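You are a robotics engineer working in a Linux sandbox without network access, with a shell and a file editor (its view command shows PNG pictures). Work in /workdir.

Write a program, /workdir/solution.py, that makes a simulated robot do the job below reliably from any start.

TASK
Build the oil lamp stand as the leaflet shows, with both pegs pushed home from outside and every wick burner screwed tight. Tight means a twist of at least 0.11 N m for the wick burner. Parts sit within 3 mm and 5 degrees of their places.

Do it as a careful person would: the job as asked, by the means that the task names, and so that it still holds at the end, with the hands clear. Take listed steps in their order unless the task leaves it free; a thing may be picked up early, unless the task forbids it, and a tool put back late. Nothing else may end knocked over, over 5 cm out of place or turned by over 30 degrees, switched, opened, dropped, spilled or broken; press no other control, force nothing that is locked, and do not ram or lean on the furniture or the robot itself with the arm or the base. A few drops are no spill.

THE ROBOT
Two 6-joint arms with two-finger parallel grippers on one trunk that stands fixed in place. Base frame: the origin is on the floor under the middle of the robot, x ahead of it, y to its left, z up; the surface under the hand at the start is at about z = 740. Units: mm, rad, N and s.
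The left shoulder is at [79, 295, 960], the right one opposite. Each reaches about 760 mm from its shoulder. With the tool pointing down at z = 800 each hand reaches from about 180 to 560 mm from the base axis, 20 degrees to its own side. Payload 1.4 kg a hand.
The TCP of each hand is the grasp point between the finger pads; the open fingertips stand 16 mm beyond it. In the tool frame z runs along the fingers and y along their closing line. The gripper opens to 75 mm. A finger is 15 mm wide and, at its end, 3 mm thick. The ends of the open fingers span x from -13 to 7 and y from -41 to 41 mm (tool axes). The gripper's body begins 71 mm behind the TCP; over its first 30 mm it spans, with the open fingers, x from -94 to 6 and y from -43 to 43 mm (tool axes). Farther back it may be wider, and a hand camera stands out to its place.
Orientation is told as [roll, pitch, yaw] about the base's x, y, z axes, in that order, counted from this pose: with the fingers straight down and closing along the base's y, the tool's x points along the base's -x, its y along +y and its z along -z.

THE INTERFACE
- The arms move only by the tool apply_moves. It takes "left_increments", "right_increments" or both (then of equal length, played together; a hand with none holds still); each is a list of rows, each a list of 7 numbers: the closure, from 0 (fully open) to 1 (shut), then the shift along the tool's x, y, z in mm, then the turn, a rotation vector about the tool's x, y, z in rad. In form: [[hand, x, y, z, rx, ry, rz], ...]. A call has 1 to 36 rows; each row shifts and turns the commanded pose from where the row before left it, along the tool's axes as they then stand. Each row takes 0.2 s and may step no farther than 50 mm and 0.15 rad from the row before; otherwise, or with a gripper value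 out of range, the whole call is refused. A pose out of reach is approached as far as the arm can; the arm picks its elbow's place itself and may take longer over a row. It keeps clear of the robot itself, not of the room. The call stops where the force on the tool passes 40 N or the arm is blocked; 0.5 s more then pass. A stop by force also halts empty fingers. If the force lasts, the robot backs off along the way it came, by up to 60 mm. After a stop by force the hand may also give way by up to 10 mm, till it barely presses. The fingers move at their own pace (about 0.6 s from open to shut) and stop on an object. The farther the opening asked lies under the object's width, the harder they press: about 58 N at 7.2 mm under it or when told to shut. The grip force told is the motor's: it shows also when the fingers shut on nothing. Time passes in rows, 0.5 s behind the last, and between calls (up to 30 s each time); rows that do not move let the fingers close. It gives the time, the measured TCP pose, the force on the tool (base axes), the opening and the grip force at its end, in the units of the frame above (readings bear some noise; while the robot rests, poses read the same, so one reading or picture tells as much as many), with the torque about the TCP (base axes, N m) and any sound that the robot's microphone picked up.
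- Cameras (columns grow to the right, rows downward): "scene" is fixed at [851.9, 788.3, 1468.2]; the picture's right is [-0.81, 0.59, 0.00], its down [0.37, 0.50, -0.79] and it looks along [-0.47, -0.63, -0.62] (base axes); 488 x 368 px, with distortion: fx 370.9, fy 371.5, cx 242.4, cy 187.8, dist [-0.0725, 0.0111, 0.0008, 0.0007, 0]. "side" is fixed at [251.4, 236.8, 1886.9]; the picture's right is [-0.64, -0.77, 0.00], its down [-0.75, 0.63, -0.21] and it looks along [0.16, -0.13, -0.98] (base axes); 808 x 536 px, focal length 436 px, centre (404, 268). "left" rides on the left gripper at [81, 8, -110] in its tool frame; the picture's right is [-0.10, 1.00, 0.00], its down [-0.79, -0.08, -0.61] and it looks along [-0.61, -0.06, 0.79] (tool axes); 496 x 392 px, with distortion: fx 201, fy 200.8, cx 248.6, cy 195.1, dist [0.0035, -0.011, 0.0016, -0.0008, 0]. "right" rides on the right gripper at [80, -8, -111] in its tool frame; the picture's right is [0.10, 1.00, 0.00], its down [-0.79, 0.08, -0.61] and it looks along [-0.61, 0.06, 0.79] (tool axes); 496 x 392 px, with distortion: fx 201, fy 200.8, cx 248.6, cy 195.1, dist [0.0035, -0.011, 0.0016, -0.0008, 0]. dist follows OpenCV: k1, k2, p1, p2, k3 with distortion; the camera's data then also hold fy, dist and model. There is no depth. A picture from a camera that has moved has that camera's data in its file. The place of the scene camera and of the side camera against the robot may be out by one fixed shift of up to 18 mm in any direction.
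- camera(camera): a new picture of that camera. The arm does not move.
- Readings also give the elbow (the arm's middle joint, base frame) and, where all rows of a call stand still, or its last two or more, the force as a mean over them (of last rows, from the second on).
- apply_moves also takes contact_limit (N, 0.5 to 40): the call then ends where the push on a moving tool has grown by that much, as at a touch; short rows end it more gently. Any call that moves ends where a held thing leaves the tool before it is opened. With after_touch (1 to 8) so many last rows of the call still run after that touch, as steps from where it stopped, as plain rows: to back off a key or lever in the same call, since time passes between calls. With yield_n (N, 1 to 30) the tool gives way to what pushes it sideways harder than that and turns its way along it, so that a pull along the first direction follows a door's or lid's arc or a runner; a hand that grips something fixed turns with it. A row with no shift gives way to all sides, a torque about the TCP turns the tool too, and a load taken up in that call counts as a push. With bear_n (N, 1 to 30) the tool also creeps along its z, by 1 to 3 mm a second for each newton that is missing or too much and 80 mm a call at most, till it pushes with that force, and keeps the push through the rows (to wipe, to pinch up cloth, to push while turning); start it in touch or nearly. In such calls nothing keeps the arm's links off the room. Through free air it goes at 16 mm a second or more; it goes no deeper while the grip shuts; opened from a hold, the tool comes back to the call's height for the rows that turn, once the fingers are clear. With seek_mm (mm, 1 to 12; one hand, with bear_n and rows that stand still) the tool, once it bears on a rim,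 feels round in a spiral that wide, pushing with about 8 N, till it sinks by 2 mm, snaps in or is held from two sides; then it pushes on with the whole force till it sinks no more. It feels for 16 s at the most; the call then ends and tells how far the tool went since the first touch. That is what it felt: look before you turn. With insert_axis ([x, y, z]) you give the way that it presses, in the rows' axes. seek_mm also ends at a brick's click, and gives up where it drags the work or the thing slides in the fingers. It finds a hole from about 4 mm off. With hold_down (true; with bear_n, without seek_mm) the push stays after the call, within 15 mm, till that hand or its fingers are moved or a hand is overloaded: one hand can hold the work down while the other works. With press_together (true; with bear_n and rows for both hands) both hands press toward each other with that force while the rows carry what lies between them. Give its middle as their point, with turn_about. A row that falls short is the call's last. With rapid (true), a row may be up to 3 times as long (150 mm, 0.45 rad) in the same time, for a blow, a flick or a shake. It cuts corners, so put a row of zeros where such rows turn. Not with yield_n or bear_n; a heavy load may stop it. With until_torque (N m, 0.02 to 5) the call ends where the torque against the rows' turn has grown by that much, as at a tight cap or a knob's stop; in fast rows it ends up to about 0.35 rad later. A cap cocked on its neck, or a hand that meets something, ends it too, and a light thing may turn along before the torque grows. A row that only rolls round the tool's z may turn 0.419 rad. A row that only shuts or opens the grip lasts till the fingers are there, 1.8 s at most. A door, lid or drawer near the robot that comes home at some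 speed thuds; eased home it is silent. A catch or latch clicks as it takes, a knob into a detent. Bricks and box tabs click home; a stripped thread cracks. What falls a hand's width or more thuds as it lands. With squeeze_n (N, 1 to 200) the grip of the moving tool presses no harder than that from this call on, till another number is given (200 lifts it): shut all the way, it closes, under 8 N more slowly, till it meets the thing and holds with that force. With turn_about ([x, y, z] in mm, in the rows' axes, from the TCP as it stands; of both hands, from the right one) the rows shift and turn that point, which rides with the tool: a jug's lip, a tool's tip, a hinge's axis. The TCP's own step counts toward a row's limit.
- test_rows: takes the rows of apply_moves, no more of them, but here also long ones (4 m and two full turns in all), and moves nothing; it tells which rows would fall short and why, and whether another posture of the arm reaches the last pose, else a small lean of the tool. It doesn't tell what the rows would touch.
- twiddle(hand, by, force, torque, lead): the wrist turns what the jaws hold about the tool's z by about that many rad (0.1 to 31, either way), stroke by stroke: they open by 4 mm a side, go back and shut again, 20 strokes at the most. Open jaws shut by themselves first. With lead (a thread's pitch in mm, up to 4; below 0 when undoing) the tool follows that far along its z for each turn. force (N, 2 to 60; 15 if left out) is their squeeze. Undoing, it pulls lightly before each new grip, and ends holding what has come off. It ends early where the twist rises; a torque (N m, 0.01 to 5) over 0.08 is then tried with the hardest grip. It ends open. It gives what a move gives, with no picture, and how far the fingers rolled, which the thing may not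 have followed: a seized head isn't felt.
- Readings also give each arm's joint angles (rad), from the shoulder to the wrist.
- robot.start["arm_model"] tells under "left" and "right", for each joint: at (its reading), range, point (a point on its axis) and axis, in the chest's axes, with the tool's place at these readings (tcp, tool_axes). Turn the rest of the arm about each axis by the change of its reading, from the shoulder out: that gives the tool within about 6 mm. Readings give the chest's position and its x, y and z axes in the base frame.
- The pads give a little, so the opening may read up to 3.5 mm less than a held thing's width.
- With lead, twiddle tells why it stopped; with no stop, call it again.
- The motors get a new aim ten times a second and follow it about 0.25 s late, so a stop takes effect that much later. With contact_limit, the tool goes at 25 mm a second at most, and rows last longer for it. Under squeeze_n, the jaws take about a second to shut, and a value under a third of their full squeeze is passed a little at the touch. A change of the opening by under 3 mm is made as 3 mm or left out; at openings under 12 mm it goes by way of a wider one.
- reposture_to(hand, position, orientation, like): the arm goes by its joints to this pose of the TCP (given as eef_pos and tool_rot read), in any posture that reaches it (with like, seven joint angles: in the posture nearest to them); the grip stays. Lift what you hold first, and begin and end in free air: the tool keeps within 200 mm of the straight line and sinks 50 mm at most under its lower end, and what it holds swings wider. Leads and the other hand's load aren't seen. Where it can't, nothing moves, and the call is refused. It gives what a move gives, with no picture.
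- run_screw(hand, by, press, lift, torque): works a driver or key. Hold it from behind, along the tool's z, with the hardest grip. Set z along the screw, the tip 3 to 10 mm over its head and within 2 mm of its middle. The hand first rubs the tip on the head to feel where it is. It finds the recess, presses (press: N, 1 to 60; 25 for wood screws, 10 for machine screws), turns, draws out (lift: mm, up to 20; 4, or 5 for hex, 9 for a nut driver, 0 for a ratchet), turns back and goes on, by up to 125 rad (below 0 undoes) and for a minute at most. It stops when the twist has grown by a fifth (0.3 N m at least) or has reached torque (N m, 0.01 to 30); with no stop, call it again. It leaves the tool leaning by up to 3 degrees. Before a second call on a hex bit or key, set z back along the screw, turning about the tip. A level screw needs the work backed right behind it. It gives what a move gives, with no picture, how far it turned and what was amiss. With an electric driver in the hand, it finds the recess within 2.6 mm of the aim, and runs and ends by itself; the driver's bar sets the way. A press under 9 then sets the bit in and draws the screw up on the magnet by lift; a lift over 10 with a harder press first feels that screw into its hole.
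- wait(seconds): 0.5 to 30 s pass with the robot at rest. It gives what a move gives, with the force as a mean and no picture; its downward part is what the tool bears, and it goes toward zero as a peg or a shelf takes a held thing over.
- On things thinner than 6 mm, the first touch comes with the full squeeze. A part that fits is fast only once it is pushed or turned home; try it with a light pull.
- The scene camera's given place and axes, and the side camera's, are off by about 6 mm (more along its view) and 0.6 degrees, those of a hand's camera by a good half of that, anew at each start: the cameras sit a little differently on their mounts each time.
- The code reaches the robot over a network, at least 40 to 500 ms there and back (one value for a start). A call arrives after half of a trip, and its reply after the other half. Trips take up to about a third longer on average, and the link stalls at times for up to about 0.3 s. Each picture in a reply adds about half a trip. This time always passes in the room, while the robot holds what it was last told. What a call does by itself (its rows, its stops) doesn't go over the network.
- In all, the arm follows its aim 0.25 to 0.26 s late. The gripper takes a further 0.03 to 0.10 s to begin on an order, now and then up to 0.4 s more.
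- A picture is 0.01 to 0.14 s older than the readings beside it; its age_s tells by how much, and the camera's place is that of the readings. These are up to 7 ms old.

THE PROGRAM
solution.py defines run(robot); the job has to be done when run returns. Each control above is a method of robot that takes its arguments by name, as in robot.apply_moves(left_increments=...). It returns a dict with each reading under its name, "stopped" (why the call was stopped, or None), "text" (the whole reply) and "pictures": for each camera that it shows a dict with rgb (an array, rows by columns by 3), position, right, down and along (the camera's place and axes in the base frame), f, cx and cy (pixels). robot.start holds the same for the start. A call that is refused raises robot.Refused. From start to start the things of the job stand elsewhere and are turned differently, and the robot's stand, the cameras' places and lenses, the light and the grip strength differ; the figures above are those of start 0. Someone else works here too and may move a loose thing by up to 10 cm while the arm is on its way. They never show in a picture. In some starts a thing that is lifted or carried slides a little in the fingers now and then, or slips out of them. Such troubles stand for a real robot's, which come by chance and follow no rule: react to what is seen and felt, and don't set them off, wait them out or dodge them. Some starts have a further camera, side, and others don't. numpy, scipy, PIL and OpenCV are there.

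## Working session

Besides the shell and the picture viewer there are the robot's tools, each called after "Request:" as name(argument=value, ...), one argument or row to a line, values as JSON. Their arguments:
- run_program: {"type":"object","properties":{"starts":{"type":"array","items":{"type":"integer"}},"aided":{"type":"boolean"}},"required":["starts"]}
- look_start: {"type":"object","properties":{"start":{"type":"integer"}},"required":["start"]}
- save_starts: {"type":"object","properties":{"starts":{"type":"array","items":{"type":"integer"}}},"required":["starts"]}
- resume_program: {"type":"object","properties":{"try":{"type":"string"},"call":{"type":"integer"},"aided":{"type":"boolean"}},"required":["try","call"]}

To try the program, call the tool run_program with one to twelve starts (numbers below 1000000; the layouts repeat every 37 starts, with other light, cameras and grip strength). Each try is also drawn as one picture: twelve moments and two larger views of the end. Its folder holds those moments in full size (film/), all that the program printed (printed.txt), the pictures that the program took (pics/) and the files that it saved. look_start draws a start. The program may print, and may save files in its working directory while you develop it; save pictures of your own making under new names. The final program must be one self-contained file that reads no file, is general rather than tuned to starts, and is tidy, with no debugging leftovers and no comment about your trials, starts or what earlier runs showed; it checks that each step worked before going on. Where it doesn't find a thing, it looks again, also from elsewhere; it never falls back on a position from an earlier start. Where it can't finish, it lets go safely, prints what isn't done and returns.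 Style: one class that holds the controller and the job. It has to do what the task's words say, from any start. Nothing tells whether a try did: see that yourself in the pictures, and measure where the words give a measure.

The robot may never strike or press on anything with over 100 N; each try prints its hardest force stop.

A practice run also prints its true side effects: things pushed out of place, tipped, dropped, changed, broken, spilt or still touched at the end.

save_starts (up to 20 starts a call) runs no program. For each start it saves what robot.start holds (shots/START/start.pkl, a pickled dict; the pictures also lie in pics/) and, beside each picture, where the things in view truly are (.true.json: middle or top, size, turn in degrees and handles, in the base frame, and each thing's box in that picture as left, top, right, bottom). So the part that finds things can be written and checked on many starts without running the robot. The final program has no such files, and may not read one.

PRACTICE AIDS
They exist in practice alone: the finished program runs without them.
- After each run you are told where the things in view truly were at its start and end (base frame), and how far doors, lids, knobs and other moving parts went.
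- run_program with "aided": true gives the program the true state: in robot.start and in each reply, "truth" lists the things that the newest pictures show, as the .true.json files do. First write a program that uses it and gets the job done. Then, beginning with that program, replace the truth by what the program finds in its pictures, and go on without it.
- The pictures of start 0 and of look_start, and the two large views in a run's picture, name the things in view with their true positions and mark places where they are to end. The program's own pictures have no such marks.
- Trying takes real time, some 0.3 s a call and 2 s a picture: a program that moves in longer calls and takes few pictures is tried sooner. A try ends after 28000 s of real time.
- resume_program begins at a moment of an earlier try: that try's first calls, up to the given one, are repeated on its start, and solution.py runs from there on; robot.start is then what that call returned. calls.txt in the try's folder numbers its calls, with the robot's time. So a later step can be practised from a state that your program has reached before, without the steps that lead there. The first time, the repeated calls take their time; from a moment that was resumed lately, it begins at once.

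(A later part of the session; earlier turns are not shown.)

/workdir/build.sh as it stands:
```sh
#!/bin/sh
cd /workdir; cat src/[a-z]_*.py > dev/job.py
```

```bash
cd /workdir && for r in runs/036*; do echo "== $r"; grep -h "SETBACK\|LOSE\|RECALLED\|STOP\|SLID" $r/ev.txt | cut -c1-170; done
```

```text
== runs/036_start205
  35   27.2   LOSE chimney[371.0, 215.0, 740.0] weed
  54  111.5   LOSE chimney[710.0, -140.0, 740.0] weed
 277  529.9 SETBACK Setback the peg does not sit right advance>carry_out>insert>confirm
 340  642.0 SETBACK Setback the peg does not sit right advance>carry_out>insert>confirm
 835 1678.0 SETBACK Setback the hand does not get to the burner advance>carry_out>pick>approach
1142 2366.6   LOSE chimney[347.0, 345.0, 740.0] weed
1142 2366.6 SETBACK Setback the chimney is not where it was advance>carry_out>pick>approach>check
1302 2696.7 SETBACK Setback the finial does not sit right advance>carry_out>insert>confirm
1353 2805.7 SETBACK Setback the finial does not sit right advance>carry_out>insert>confirm
== runs/036_start207
 339  715.9 SETBACK Setback the hand does not get to the green advance>carry_out>pick>approach
1046 2439.5 SETBACK Setback the finial does not sit right advance>carry_out>insert>confirm
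== runs/036_start208
  35   29.2   LOSE chimney[554.0, 782.0, 759.0] weed
== runs/036_start209
  38   28.8   LOSE chimney[529.0, 778.0, 759.0] weed
  38   50.7   LOSE chimney[603.0, 52.0, 759.0] weed
  38   50.7   LOSE finial[551.0, -288.0, 740.0] weed
  38   55.3   LOSE chimney[773.0, 604.0, 740.0] weed
== runs/036_start211
  36   22.2   LOSE chimney[514.0, 395.0, 740.0] weed
  36   34.7   LOSE chimney[411.0, 783.0, 759.0] weed
  36   43.8   LOSE chimney[784.0, -155.0, 759.0] weed
  36   46.8   LOSE chimney[268.0, 774.0, 759.0] weed
  49  110.5 SETBACK Setback the fingers missed the yellow advance>carry_out>pick>shut_on
  57  127.8 SETBACK Setback the yellow is not where it was advance>carry_out>pick>approach>check
 760 1552.8 SETBACK Setback the fingers missed a burner advance>screw
== runs/036_start213
  34   25.4   LOSE chimney[554.0, 770.0, 759.0] weed
  34   39.8   LOSE chimney[620.0, 22.0, 759.0] weed
  34   42.2   LOSE burner[187.0, -143.0, 755.0] weed
  34   48.9   LOSE chimney[776.0, 594.0, 740.0] weed
  34   48.9   LOSE chimney[626.0, 97.0, 759.0] weed
  34   25.4   LOSE chimney[545.0, 775.0, 759.0] weed
  34   45.1   LOSE chimney[626.0, 97.0, 759.0] weed
  34   48.9   LOSE chimney[774.0, 600.0, 740.0] weed
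  37   85.6   LOSE chimney[330.0, 774.0, 759.0] weed
 869 1784.4   SLID burner [0.4, -0.5, -1.2] 0.67
== runs/036_start214
  34   21.8   LOSE chimney[534.0, 778.0, 759.0] weed
 219  378.5   LOSE burner[373.0, 251.0, 740.0] weed
 271  482.0 SETBACK AttributeError 'NoneType' object has no attribute 'kind' advance>offset
 397  705.6   STOP stopped in row 10 (right hand): the held thing left the tool; the commanded pose is now the measured one right joints allow a turn about the tool's z o
 398  710.3 SETBACK Setback stopped in row 10 (right hand): the held thing left the tool; the commanded pose is now the measured one advance>carry_out>insert>travel>follo
 399  711.1   LOSE green[567.0, -161.0, 905.0] let_go
1112 2323.7   SLID chimney [0.0, 0.1, -1.6] 0.71
== runs/036_start215
  34   15.7   LOSE chimney[658.0, -126.0, 759.0] weed
  34   20.2   LOSE chimney[180.0, 727.0, 759.0] weed
  40   86.9   LOSE chimney[657.0, -126.0, 759.0] weed
  42   91.2   LOSE chimney[182.0, 727.0, 759.0] weed
== runs/036_start217
  35   17.8   LOSE chimney[763.0, 610.0, 740.0] weed
  35   30.0   LOSE chimney[522.0, 781.0, 759.0] weed
  35   48.6   LOSE chimney[698.0, -168.0, 740.0] weed
 286  506.2 SETBACK Setback a peg is not home yet advance>push_pegs
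 453  809.3   LOSE burner[458.0, 480.0, 740.0] weed
 453  809.3 SETBACK Setback the burner is not where it was advance>carry_out>pick>approach>check
 963 2016.5   SLID chimney [0.2, -0.3, -2.3] 0.63
1083 2210.6 SETBACK Setback the hand does not get to the chimney advance>carry_out>pick>approach
1108 2266.0   SLID chimney [0.1, 0.2, -1.3] 0.68
== runs/036_start218
  37   47.6   LOSE post[352.0, -400.0, 740.0] weed
  37   54.2   LOSE chimney[728.0, 231.0, 740.0] weed
  37   54.2   LOSE chimney[729.0, 117.0, 759.0] weed
  37   54.2   LOSE chimney[736.0, -20.0, 740.0] weed
  37   63.2   LOSE chimney[737.0, 34.0, 740.0] weed
  37   73.9   LOSE chimney[222.0, -186.0, 759.0] weed
 763 1759.0   SLID burner [-0.3, -0.1, -9.6] 0.87
 977 2273.6   STOP stopped in row 11 (right hand): the held thing left the tool; the commanded pose is now the measured one right joints allow a turn about the tool's z o
 978 2279.7 SETBACK Setback stopped in row 11 (right hand): the held thing left the tool; the commanded pose is now the measured one advance>carry_out>insert>travel>follo
 979 2280.7   LOSE chimney[423.0, -275.0, 810.0] let_go
1076 2485.7   SLID chimney [0.0, -0.2, -1.1] 0.64
== runs/036_start219
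  36   38.5   LOSE peg[274.0, -119.0, 748.0] weed
  36   38.5   LOSE chimney[223.0, -138.0, 740.0] weed
  36   44.5   LOSE finial[588.0, -316.0, 740.0] weed
  61  132.2   STOP stopped in row 9 (left hand): the held thing left the tool; the commanded pose is now the measured one left joints allow a turn about the tool's z of: 
  62  136.9 SETBACK Setback stopped in row 9 (left hand): the held thing left the tool; the commanded pose is now the measured one advance>carry_out>insert>enter>align>se
  62  136.9   LOSE post[501.0, 167.0, 774.0] let_go
 444  851.6   LOSE yellow[603.0, 36.0, 740.0] weed
 444  851.6 SETBACK Setback the yellow is not where it was advance>carry_out>pick>approach>check
== runs/036_start248
  35   21.5   LOSE post[708.0, 399.0, 740.0] weed
  35   34.9   LOSE chimney[400.0, 773.0, 759.0] weed
 218  443.5   LOSE chimney[453.0, -260.0, 740.0] weed
 268  544.1 SETBACK Setback the hand does not get to the rail advance>fit_rail>approach
 364  718.8   SLID peg [-0.5, -0.1, -1.4] 0.62
 530 1067.3   SLID green [0.4, -0.1, -7.4] 0.85
 877 1938.2   SLID burner [0.2, -0.1, -2.5] 0.81
1101 2515.7 SETBACK Setback the fingers missed a burner advance>screw
```

```bash
cd /workdir && ls && wc -l dev/job.py solution.py && ./build.sh && sed -n 1,420p dev/job.py
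```

```text
__pycache__
build.sh
crop.sh
dev
ed.py
kin0.py
m.sh
mont.py
pics
py
runs
shots
solution.py
src
st.py
start0
v
  2428 dev/job.py
  2590 solution.py
  5018 total
"""Builds the oil lamp stand of the leaflet with two arms and their hand cameras.

Edge models of the parts are fitted to every picture. One Kalman filter holds the
poses of all parts and the errors of both arms, so that a held part can be brought
over its seat by sight. Units are mm, rad, N and s; poses are 4 x 4 matrices.
"""
import contextlib
import itertools

import cv2
import numpy as np
from scipy import ndimage
from scipy.linalg import block_diag
from scipy.optimize import linear_sum_assignment
from scipy.sparse import csgraph
from scipy.spatial.transform import Rotation

X, Y, Z = np.eye(3)
TABLE = 740.0
CLOTH = 2.3  # what is seen of the table lies this far above what carries the parts


class Record:
    """A bundle of named values."""

    def __init__(self, **fields):
        vars(self).update(fields)


# ---------------------------------------------------------------- rigid motion

def unit(vector):
    return vector / np.maximum(np.linalg.norm(vector, axis=-1, keepdims=True), 1e-9)


def skew(vector):
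    return np.tensordot(vector, np.cross(np.eye(3)[:, None], np.eye(3)), 1).swapaxes(-1, -2)


def pose(rotation=np.eye(3), place=(0, 0, 0)):
    place = np.asarray(place, float)
    result = np.zeros(np.broadcast_shapes(rotation.shape[:-2], place.shape[:-1]) + (4, 4))
    result[..., :3, :3], result[..., :3, 3], result[..., 3, 3] = rotation, place, 1
    return result


def shift(place):
    return pose(place=place)


def spin(vector):
    vector = np.asarray(vector, float)
    angle = np.linalg.norm(vector, axis=-1)[..., None, None]
    cross = skew(unit(vector))
    return pose(np.eye(3) + np.sin(angle) * cross + (1 - np.cos(angle)) * cross @ cross)


def turns(count):
    return spin(np.arange(count)[:, None] * 2 * np.pi / count * Z)


def inverse(frame):
    back = frame[..., :3, :3].swapaxes(-1, -2)
    return pose(back, -(back @ frame[..., :3, 3:])[..., 0])


def apply(frame, points):
    return points @ frame[..., :3, :3].swapaxes(-1, -2) + frame[..., None, :3, 3]


def nudged(frame, step):
    """The frame shifted by step[:3] and turned about its own origin by step[3:]."""
    return pose(spin(step[..., 3:])[..., :3, :3] @ frame[..., :3, :3],
                frame[..., :3, 3] + step[..., :3])


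def difference(frame, origin):
    """The step that takes origin to frame."""
    turn = Rotation.from_matrix(frame[:3, :3] @ origin[:3, :3].T).as_rotvec()
    return np.r_[frame[:3, 3] - origin[:3, 3], turn]


def between(start, end):
    """Poses on the straight way from one pose to another, without the first."""
    step = difference(end, start)
    count = int(np.linalg.norm(step * [1, 1, 1, 200, 200, 200]) / 8) + 2
    return nudged(start, np.linspace(0, 1, count)[1:, None] * step)


def lever(offset):
    """Maps a step of one frame to the step of a frame that rides on it at this offset."""
    result = np.eye(6)
    result[:3, 3:] = -skew(offset)
    return result


def twice(rotation):
    return np.kron(np.eye(2), rotation)


def spread(shifted, turned):
    """A covariance from the standard deviations of a shift and of a turn."""
    return np.diag(np.r_[np.broadcast_to(shifted, 3), np.broadcast_to(turned, 3)] ** 2.0)


def shift_doubt(axis, size):
    """The covariance of a shift along one axis."""
    return np.pad(np.outer(axis, axis) * size ** 2, (0, 3))


def turn_doubt(axis, size):
    """The covariance of a turn about one axis."""
    return np.pad(np.outer(axis, axis) * size ** 2, (3, 0))


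def ramp(value, low, high):
    return np.clip((value - low) / (high - low), 0, 1)


# ---------------------------------------------------------------- the arms

DOWN = spin(np.pi * Y)
SQUARE = np.array([0, 0, 0.5, 0.5, 0.5, 0]) * np.pi  # posture in which the next two are given
PIVOTS = np.array([[0, 0, -41], [20, 0, 0], [20, 0, 264], [265, 0, 324], [265, 0, 250],
                   [265, 0, 214.7]])
TOOL = shift([221, 0, 83.7]) @ DOWN
LOWEST = np.array([-2.583, -1.536, 0.035, -1.536, 0.035, -2.059])
HIGHEST = np.array([3.019, 2.059, 3.054, 1.536, 3.107, 2.059])
STIFFNESS = np.array([80, 80, 80, 10, 10, 10]) * 1e3  # N mm for one radian
STICTION = np.array([6, 20, 18, 14, 10, 11]) * 1e-3  # lag that friction leaves in each joint
SWEEP = np.array([450, 450, 400, 250, 200, 130])  # about how far the hand goes for one radian
OPENING = 75.0


def shoulder(side):
    return np.array([60.0, 300.0 * side, 960.0])


def joint_axes(side):
    return np.array([-side * Z, Y, Y, Y, side * X, side * Z])


def links(side, joints):
    """How each of the six links is displaced from the square posture."""
    turns = shift(PIVOTS) @ spin((joints - SQUARE)[..., None] * joint_axes(side)) @ shift(-PIVOTS)
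    frames = [shift(shoulder(side))]
    for index in range(6):
        frames.append(frames[-1] @ turns[..., index, :, :])
    return np.stack(frames[1:], -3)


def forward(side, joints):
    return links(side, joints)[..., 5, :, :] @ TOOL


def jacobian(side, joints):
    frames = links(side, joints)
    axes = (frames[..., :3, :3] @ joint_axes(side)[..., None])[..., 0]
    reach = (frames[..., 5:, :, :] @ TOOL)[..., :3, 3] - apply(frames, PIVOTS[:, None])[..., 0, :]
    return np.concatenate([np.cross(axes, reach), axes], -1).swapaxes(-1, -2)


def backward(side, tool):
    """Joint angles for tool poses; NaN where the arm is too short."""
    wrist = apply(tool, np.array([[-44, 0, -166.3]]))[..., 0, :] - shoulder(side)
    swing = np.arctan2(wrist[..., 1], wrist[..., 0])
    hand = spin(-swing[..., None] * Z) @ tool @ DOWN
    pitch = np.arctan2(hand[..., 0, 2], hand[..., 2, 2])
    out = np.hypot(wrist[..., 0], wrist[..., 1]) - 20 + 74 * np.sin(pitch)
    up = wrist[..., 2] + 74 * np.cos(pitch)
    upper, fore = 264.0, np.hypot(245, 60)
    cosine = (out ** 2 + up ** 2 - upper ** 2 - fore ** 2) / (2 * upper * fore)
    bend = np.arccos(np.where(np.abs(cosine) < 1, cosine, np.nan))
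    lift = np.arctan2(out, up) - np.arctan2(fore * np.sin(bend), upper + fore * np.cos(bend))
    elbow = bend + np.arctan2(60, 245)
    return np.stack([-side * swing, lift, elbow, pitch - lift - elbow + np.pi,
                     np.pi / 2 - side * np.arcsin(np.clip(hand[..., 1, 2], -1, 1)),
                     side * np.arctan2(hand[..., 1, 0], hand[..., 1, 1])], -1)


def refined(side, joints, tool, doubt):
    """Weighs joint angles against a tool pose, which says little of them where the arm is stretched."""
    noise = np.repeat([0.12, 0.0009], 3)
    slopes, miss = jacobian(side, joints) / noise[:, None], difference(tool, forward(side, joints)) / noise
    return joints + np.linalg.solve(slopes.T @ slopes + np.eye(6) / doubt ** 2, slopes.T @ miss)


def sag(joints):
    """The lever of the hand's weight about each joint, in units of half a metre."""
    _, lift, elbow, wrist, roll, _ = np.moveaxis(joints, -1, 0)
    pitch = lift + elbow + wrist - np.pi
    hand = (74 + 66 * np.sin(roll)) * np.sin(pitch)
    fore = hand - 245 * np.sin(lift + elbow) + 60 * np.cos(lift + elbow)
    return np.stack([0 * lift, fore - 264 * np.sin(lift), fore, hand,
                     -66 * np.cos(pitch) * np.cos(roll), 0 * lift], -1) / 500


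def aimed(place, heading, tilt):
    """A tool pose that closes level, faces the heading and leans forward by the tilt."""
    heading, tilt = np.asarray(heading, float), np.asarray(tilt, float)
    return shift(place) @ spin(heading[..., None] * Z) @ spin(-tilt[..., None] * Y) @ DOWN


def rows_between(tools):
    """The shifts and turns, in the tool's axes, from each of these poses to the next."""
    steps = inverse(tools[:-1]) @ tools[1:]
    return np.column_stack([steps[:, :3, 3], Rotation.from_matrix(steps[:, :3, :3]).as_rotvec()])


# ---------------------------------------------------------------- shapes

OUTLINE, RIM, CREASE, SHEET = range(4)


def edge_rows(points, along, first, second, sort):
    """Samples of an edge: place, direction, the normals of its two faces, and its sort."""
    return np.column_stack([*(np.broadcast_to(part, points.shape)
                              for part in (points, along, first, second)),
                            np.full(len(points), sort)])


def line(start, end, first, second, sort=OUTLINE):
    start, end = np.asarray(start, float), np.asarray(end, float)
    length = np.linalg.norm(end - start)
    points = start + np.linspace(1, length - 1, max(2, int(length / 2)))[:, None] * unit(end - start)
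    return Record(edges=edge_rows(points, unit(end - start), first, second, sort))


def ring(centre, radius, normal, sort=OUTLINE, arc=(0, 2 * np.pi), slope=0.0):
    count = int(max(16, radius * (arc[1] - arc[0]) / 2))
    first = X if abs(normal[2]) > 0.5 else Z
    angles = np.linspace(*arc, count, endpoint=False)[:, None]
    out = np.cos(angles) * first + np.sin(angles) * np.cross(normal, first)
    return Record(edges=edge_rows(centre + radius * out, np.cross(normal, out),
                                  unit(normal + slope * out), out * np.sign(radius), sort))


def block(length, width, low, high, foot=True):
    half, centre = np.array([length, width, high - low]) / 2, (low + high) / 2 * Z
    edges = []
    for along, first, second in ((X, Y, Z), (Y, X, Z), (Z, X, Y)):
        for one, two in itertools.product((first, -first), (second, -second)):
            middle = centre + half * (one + two)
            if foot or two[2] >= 0:
                edges.append(line(middle - half * along, middle + half * along, one, two).edges)
    return Record(edges=np.concatenate(edges), solid=np.r_[centre, half, 0],
                  hulls=[centre + half * np.array(list(itertools.product((-1, 1), repeat=3)))])


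def drum(radius, low, high, foot=True, slope=0.0, waist=0.0, bevel=0.0):
    rings = [ring(high * Z, radius, Z, slope=slope)] + [ring((low + bevel) * Z, radius, -Z)] * foot
    return Record(edges=np.concatenate([each.edges for each in rings]), wall=(radius - waist, low + bevel, high),
                  solid=np.r_[(low + high) / 2 * Z, radius, radius, (high - low) / 2, 1],
                  hulls=[apply(turns(12), np.array([[radius, 0, low], [radius, 0, high]])).reshape(-1, 3)])


def slot(centre, length, width):
    half = np.array([length, width, 0]) / 2
    sides = [line(centre + half * (out - along), centre + half * (out + along), Z, out, RIM)
             for out, along in ((X, Y), (-X, Y), (Y, X), (-Y, X))]
    return Record(edges=np.concatenate([each.edges for each in sides]))


def crescent(half=2.0):
    arcs = [ring(height * Z + half * face, radius, face, arc=arc) for face in (Y, -Y)
            for height, radius, arc in ((161.5, 22, (0.9, 5.4)), (169, -16.5, (-1.9, 1.9)))]
    corners = np.array([arc.edges[np.linspace(0, len(arc.edges) - 1, 7).astype(int), :3] for arc in arcs[:2]])
    slices = [corners[:, at:at + 2].reshape(4, 3) for at in range(6)]
    return Record(edges=np.concatenate([each.edges for each in arcs]), solid=np.r_[158 * Z, 22, half, 19, 0],
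                  hulls=[np.concatenate([each, each * [1, -1, 1]]) for each in slices])


def shape(colour, *pieces):
    edges = np.concatenate([piece.edges for piece in pieces])
    solids = np.array([piece.solid for piece in pieces if hasattr(piece, "solid")])
    cells = np.floor(edges[:, :3] / 6)
    return Record(colour=colour, edges=edges, solids=solids,
                  hulls=[hull for piece in pieces for hull in getattr(piece, "hulls", [])],
                  walls=[piece.wall for piece in pieces if hasattr(piece, "wall")],
                  skin=edges[np.unique(cells, axis=0, return_index=True)[1], :3])


POST_AT = 178.0
LAMPS_AT = {-125.0: "green", -48.0: "yellow", 48.0: "yellow", 125.0: "green"}
LAMP = drum(22, 0, 41.5, bevel=3), drum(9, 41.5, 52, foot=False)
SHAPES = {
    "base": shape("walnut", block(420, 100, 0, 30),
                  *(slot(x * X + 30 * Z, 24.8, 36.6) for x in (-POST_AT, POST_AT))),
    "rail": shape("beech", block(404, 56, 0, 18), ring(18 * Z, 7.2, Z, RIM),
                  *(slot(x * X + 18 * Z, 20.8, 22.8) for x in (-POST_AT, POST_AT)),
                  *(ring(x * X + 18 * Z, 22.8, Z, RIM) for x in LAMPS_AT)),
    "post": shape("walnut", block(24, 36, 0, 70), block(20, 22, 70, 112, foot=False),
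                  *(ring(10 * out + 96.3 * Z, 4.2, out, RIM) for out in (X, -X))),
    "peg": shape("beech", drum(4, 0, 30), block(16, 16, 30, 52)),
    "green": shape("green", *LAMP),
    "yellow": shape("yellow", *LAMP),
    "burner": shape("yellow", drum(15, 0, 13.6, slope=0.3), drum(3.2, 20, 35, foot=False)),
    "chimney": shape("glass", drum(19, 0, 62.3, waist=1.3)),
    "finial": shape("warm", drum(7, 0, 128), crescent()),
}

ROUND = ("green", "yellow", "burner", "chimney")
COUNTS = {"base": 1, "rail": 1, "post": 2, "finial": 1, "green": 2, "yellow": 2, "burner": 4, "peg": 2,
          "chimney": 4}

# One finger in the tool frame, with y counted from its gripping face.
FINGER = np.array([[-75, 0, -60], [-34.9, 1, -20.6], [-19.2, 0, -2.2], [-7.9, -0.4, 9.2],
                   [6, -0.4, 10.3], [6, 2.1, 9.8], [6, 6.4, -15.2], [5.8, 15.6, -36.3],
                   [7, 22.9, -57.7], [7.3, 22.6, -68.1], [-4, 19, -82], [-50, 19, -85]])


def on_fingers(points, gap):
    return [(points + gap / 2 * Y) * [1, side, 1] for side in (1, -1)]


def finger_shape(gap):
    edges = []
    for side, corners in zip((1, -1), on_fingers(FINGER, gap)):
        for index, out in ((1, -Y), (2, -Y), (4, Z), (5, Y), (6, Y), (7, Y), (8, Y)):
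            edges.append(line(corners[index], corners[index + 1], X, out * [1, side, 1], SHEET))
    return shape("black", *edges)


def finger_skin():
    """Points on the surface of one finger, as centres and radii."""
    heights, rear, thick = np.array([[14.5, 6, -3, -11, -20, -30, -40, -51, -63],
                                     [-9, -15, -23, -31, -40, -52, -66, -96, -96],
                                     [3, 3.5, 4.5, 7, 11, 15, 20, 25, 25]])
    return np.array([(x, y, z, 0) for z, back, wide in zip(heights, rear, thick)
                     for x in np.linspace(6, back, 2 + int(-back / 14)) for y in (0, wide)])


FINGER_SKIN = finger_skin()
# Balls that enclose the hand (tool frame) and the links (square posture): centre and radius.
HAND_BALLS = np.array([*itertools.product((-86, -66, -46, -26, -6), (-32, -11, 11, 32), [-75], [13]),
                       *itertools.product([-44], [0], (-100, -125, -150, -175), [32]),
                       *itertools.product((-4, 12, 28, 44, 60), [0], [-118], [11]),
                       (-82, 0, -96, 19), (79, -8, -116, 18), (79, 8, -116, 18)])
LINK_BALLS = {1: np.array([[20, 0, 90, 50], [20, 0, 180, 50], [20, 0, 264, 55]]),
              2: np.array([[75, 0, 324, 45], [140, 0, 324, 42], [205, 0, 324, 42]]),
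              3: np.array([[265, 0, 324, 45], [265, 0, 270, 42], [335, 0, 250, 48]])}
SHELF = shape("black", block(328, 854, 791, 860)), np.eye(4)
TRUNK = [SHELF] + [(shape("black", drum(75, -100, -20)), shift(shoulder(side))) for side in (1, -1)]


def solids_of(bodies):
    """The boxes and cylinders of (shape, pose) pairs, ready for ray and distance tests."""
    rows = [(frame, solid) for form, frame in bodies for solid in form.solids]
    frames = np.array([frame for frame, _ in rows]).reshape(-1, 4, 4)
    sizes = np.array([solid for _, solid in rows]).reshape(-1, 7)
    return Record(into=shift(-sizes[:, :3]) @ inverse(frames), half=sizes[:, None, 3:6],
                  round=sizes[:, 6] > 0)


def distance(points, solids):
    """Signed distance of each point from the nearest solid."""
    nearest, columns = np.full(len(points), 1e3, np.float32), np.ascontiguousarray(points.T, np.float32)
    for into, half, is_round in zip(np.float32(solids.into), np.float32(solids.half[:, 0]), solids.round):
        x, y, z = np.abs(into[:3, :3] @ columns + into[:3, 3:])
        x, y = (np.sqrt(x * x + y * y) - half[0], np.float32(-1e3)) if is_round else (x - half[0], y - half[1])
        z = z - half[2]
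        outside = np.sqrt(np.maximum(x, 0) ** 2 + np.maximum(y, 0) ** 2 + np.maximum(z, 0) ** 2)
        nearest = np.minimum(nearest, outside + np.minimum(np.maximum(np.maximum(x, y), z), 0))
    return nearest


def hidden(points, eye, solids):
    """Which points have a solid between them and the eye."""
    start = apply(solids.into, points)
    way = apply(solids.into, eye[None]) - start + 1e-9
    half = solids.half - 0.4
    one, two = (-half - start) / way, (half - start) / way
    enter, leave = np.minimum(one, two).max(-1), np.maximum(one, two).min(-1)
    flat = (way[..., :2] ** 2).sum(-1)
    middle = -(start[..., :2] * way[..., :2]).sum(-1) / flat
    chord = np.sqrt(np.maximum(
        middle ** 2 - ((start[..., :2] ** 2).sum(-1) - half[..., 0] ** 2) / flat, 0))
    chord[~solids.round] = np.inf
    enter, leave = np.maximum(enter, middle - chord), np.minimum(leave, middle + chord)
    return ((leave > np.maximum(enter, 0)) & (enter < 1)).any(0)


def visible_edges(form, eye):
    """Rows of place, direction, outward normal and sort for an eye in the shape's frame."""
    rows = form.edges
    sight = unit(eye - rows[:, :3])
    first, second = (sight * rows[:, 6:9]).sum(1), (sight * rows[:, 9:12]).sum(1)
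    sort = rows[:, 12].copy()
    out = rows[:, 9:12] * np.where(sort == RIM, -1, 1)[:, None]
    out += rows[:, 6:9] * (sort == OUTLINE)[:, None]
    keep = np.where(sort == RIM, first > 0.15, (np.maximum(first, second) > 0.02) | (sort == SHEET))
    crease = (sort == OUTLINE) & (first > 0) & (second > 0)
    keep &= ~(crease & (np.minimum(first, second) < 0.12))
    sort[crease], sort[sort == SHEET] = CREASE, OUTLINE
    result = [np.column_stack([rows[:, :6], out, sort])[keep]]
    for (radius, low, high), side in itertools.product(form.walls, (1, -1)):
        if np.hypot(*eye[:2]) > 1.2 * radius:
            angle = np.arctan2(eye[1], eye[0]) + side * np.arccos(radius / np.hypot(*eye[:2]))
            out = np.cos(angle) * X + np.sin(angle) * Y
            points = radius * out + np.arange(low + 1, high - 0.5, 2)[:, None] * Z
            result.append(np.column_stack([points, np.tile(np.r_[Z, out, OUTLINE], (len(points), 1))]))
    return np.concatenate(result)


# ---------------------------------------------------------------- grips

PINCH = np.array([-1, 0, 8])  # the point of the tool that takes hold
TILTS = np.radians([*range(-180, 180, 10), 45, 53, 56, 65])  # finer where the arm is stretched far


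def hand_balls(gap):
    fingers = [np.column_stack([points, FINGER_SKIN[:, 3]]) for points in on_fingers(FINGER_SKIN[:, :3], gap)]
    return np.concatenate([*fingers, HAND_BALLS])


def grips(kind, *families):
    """Tool poses that fit on a part, from rows of the closing line's frame, width, place and cost."""
    result, part = [], solids_of([(SHAPES[kind], np.eye(4))])
    for (turn, width, place, cost), tilt in itertools.product(families, TILTS):
        frame = shift(place) @ spin(np.radians(turn)) @ aimed((0, 0, 0), 0, tilt) @ shift(-PINCH)
```

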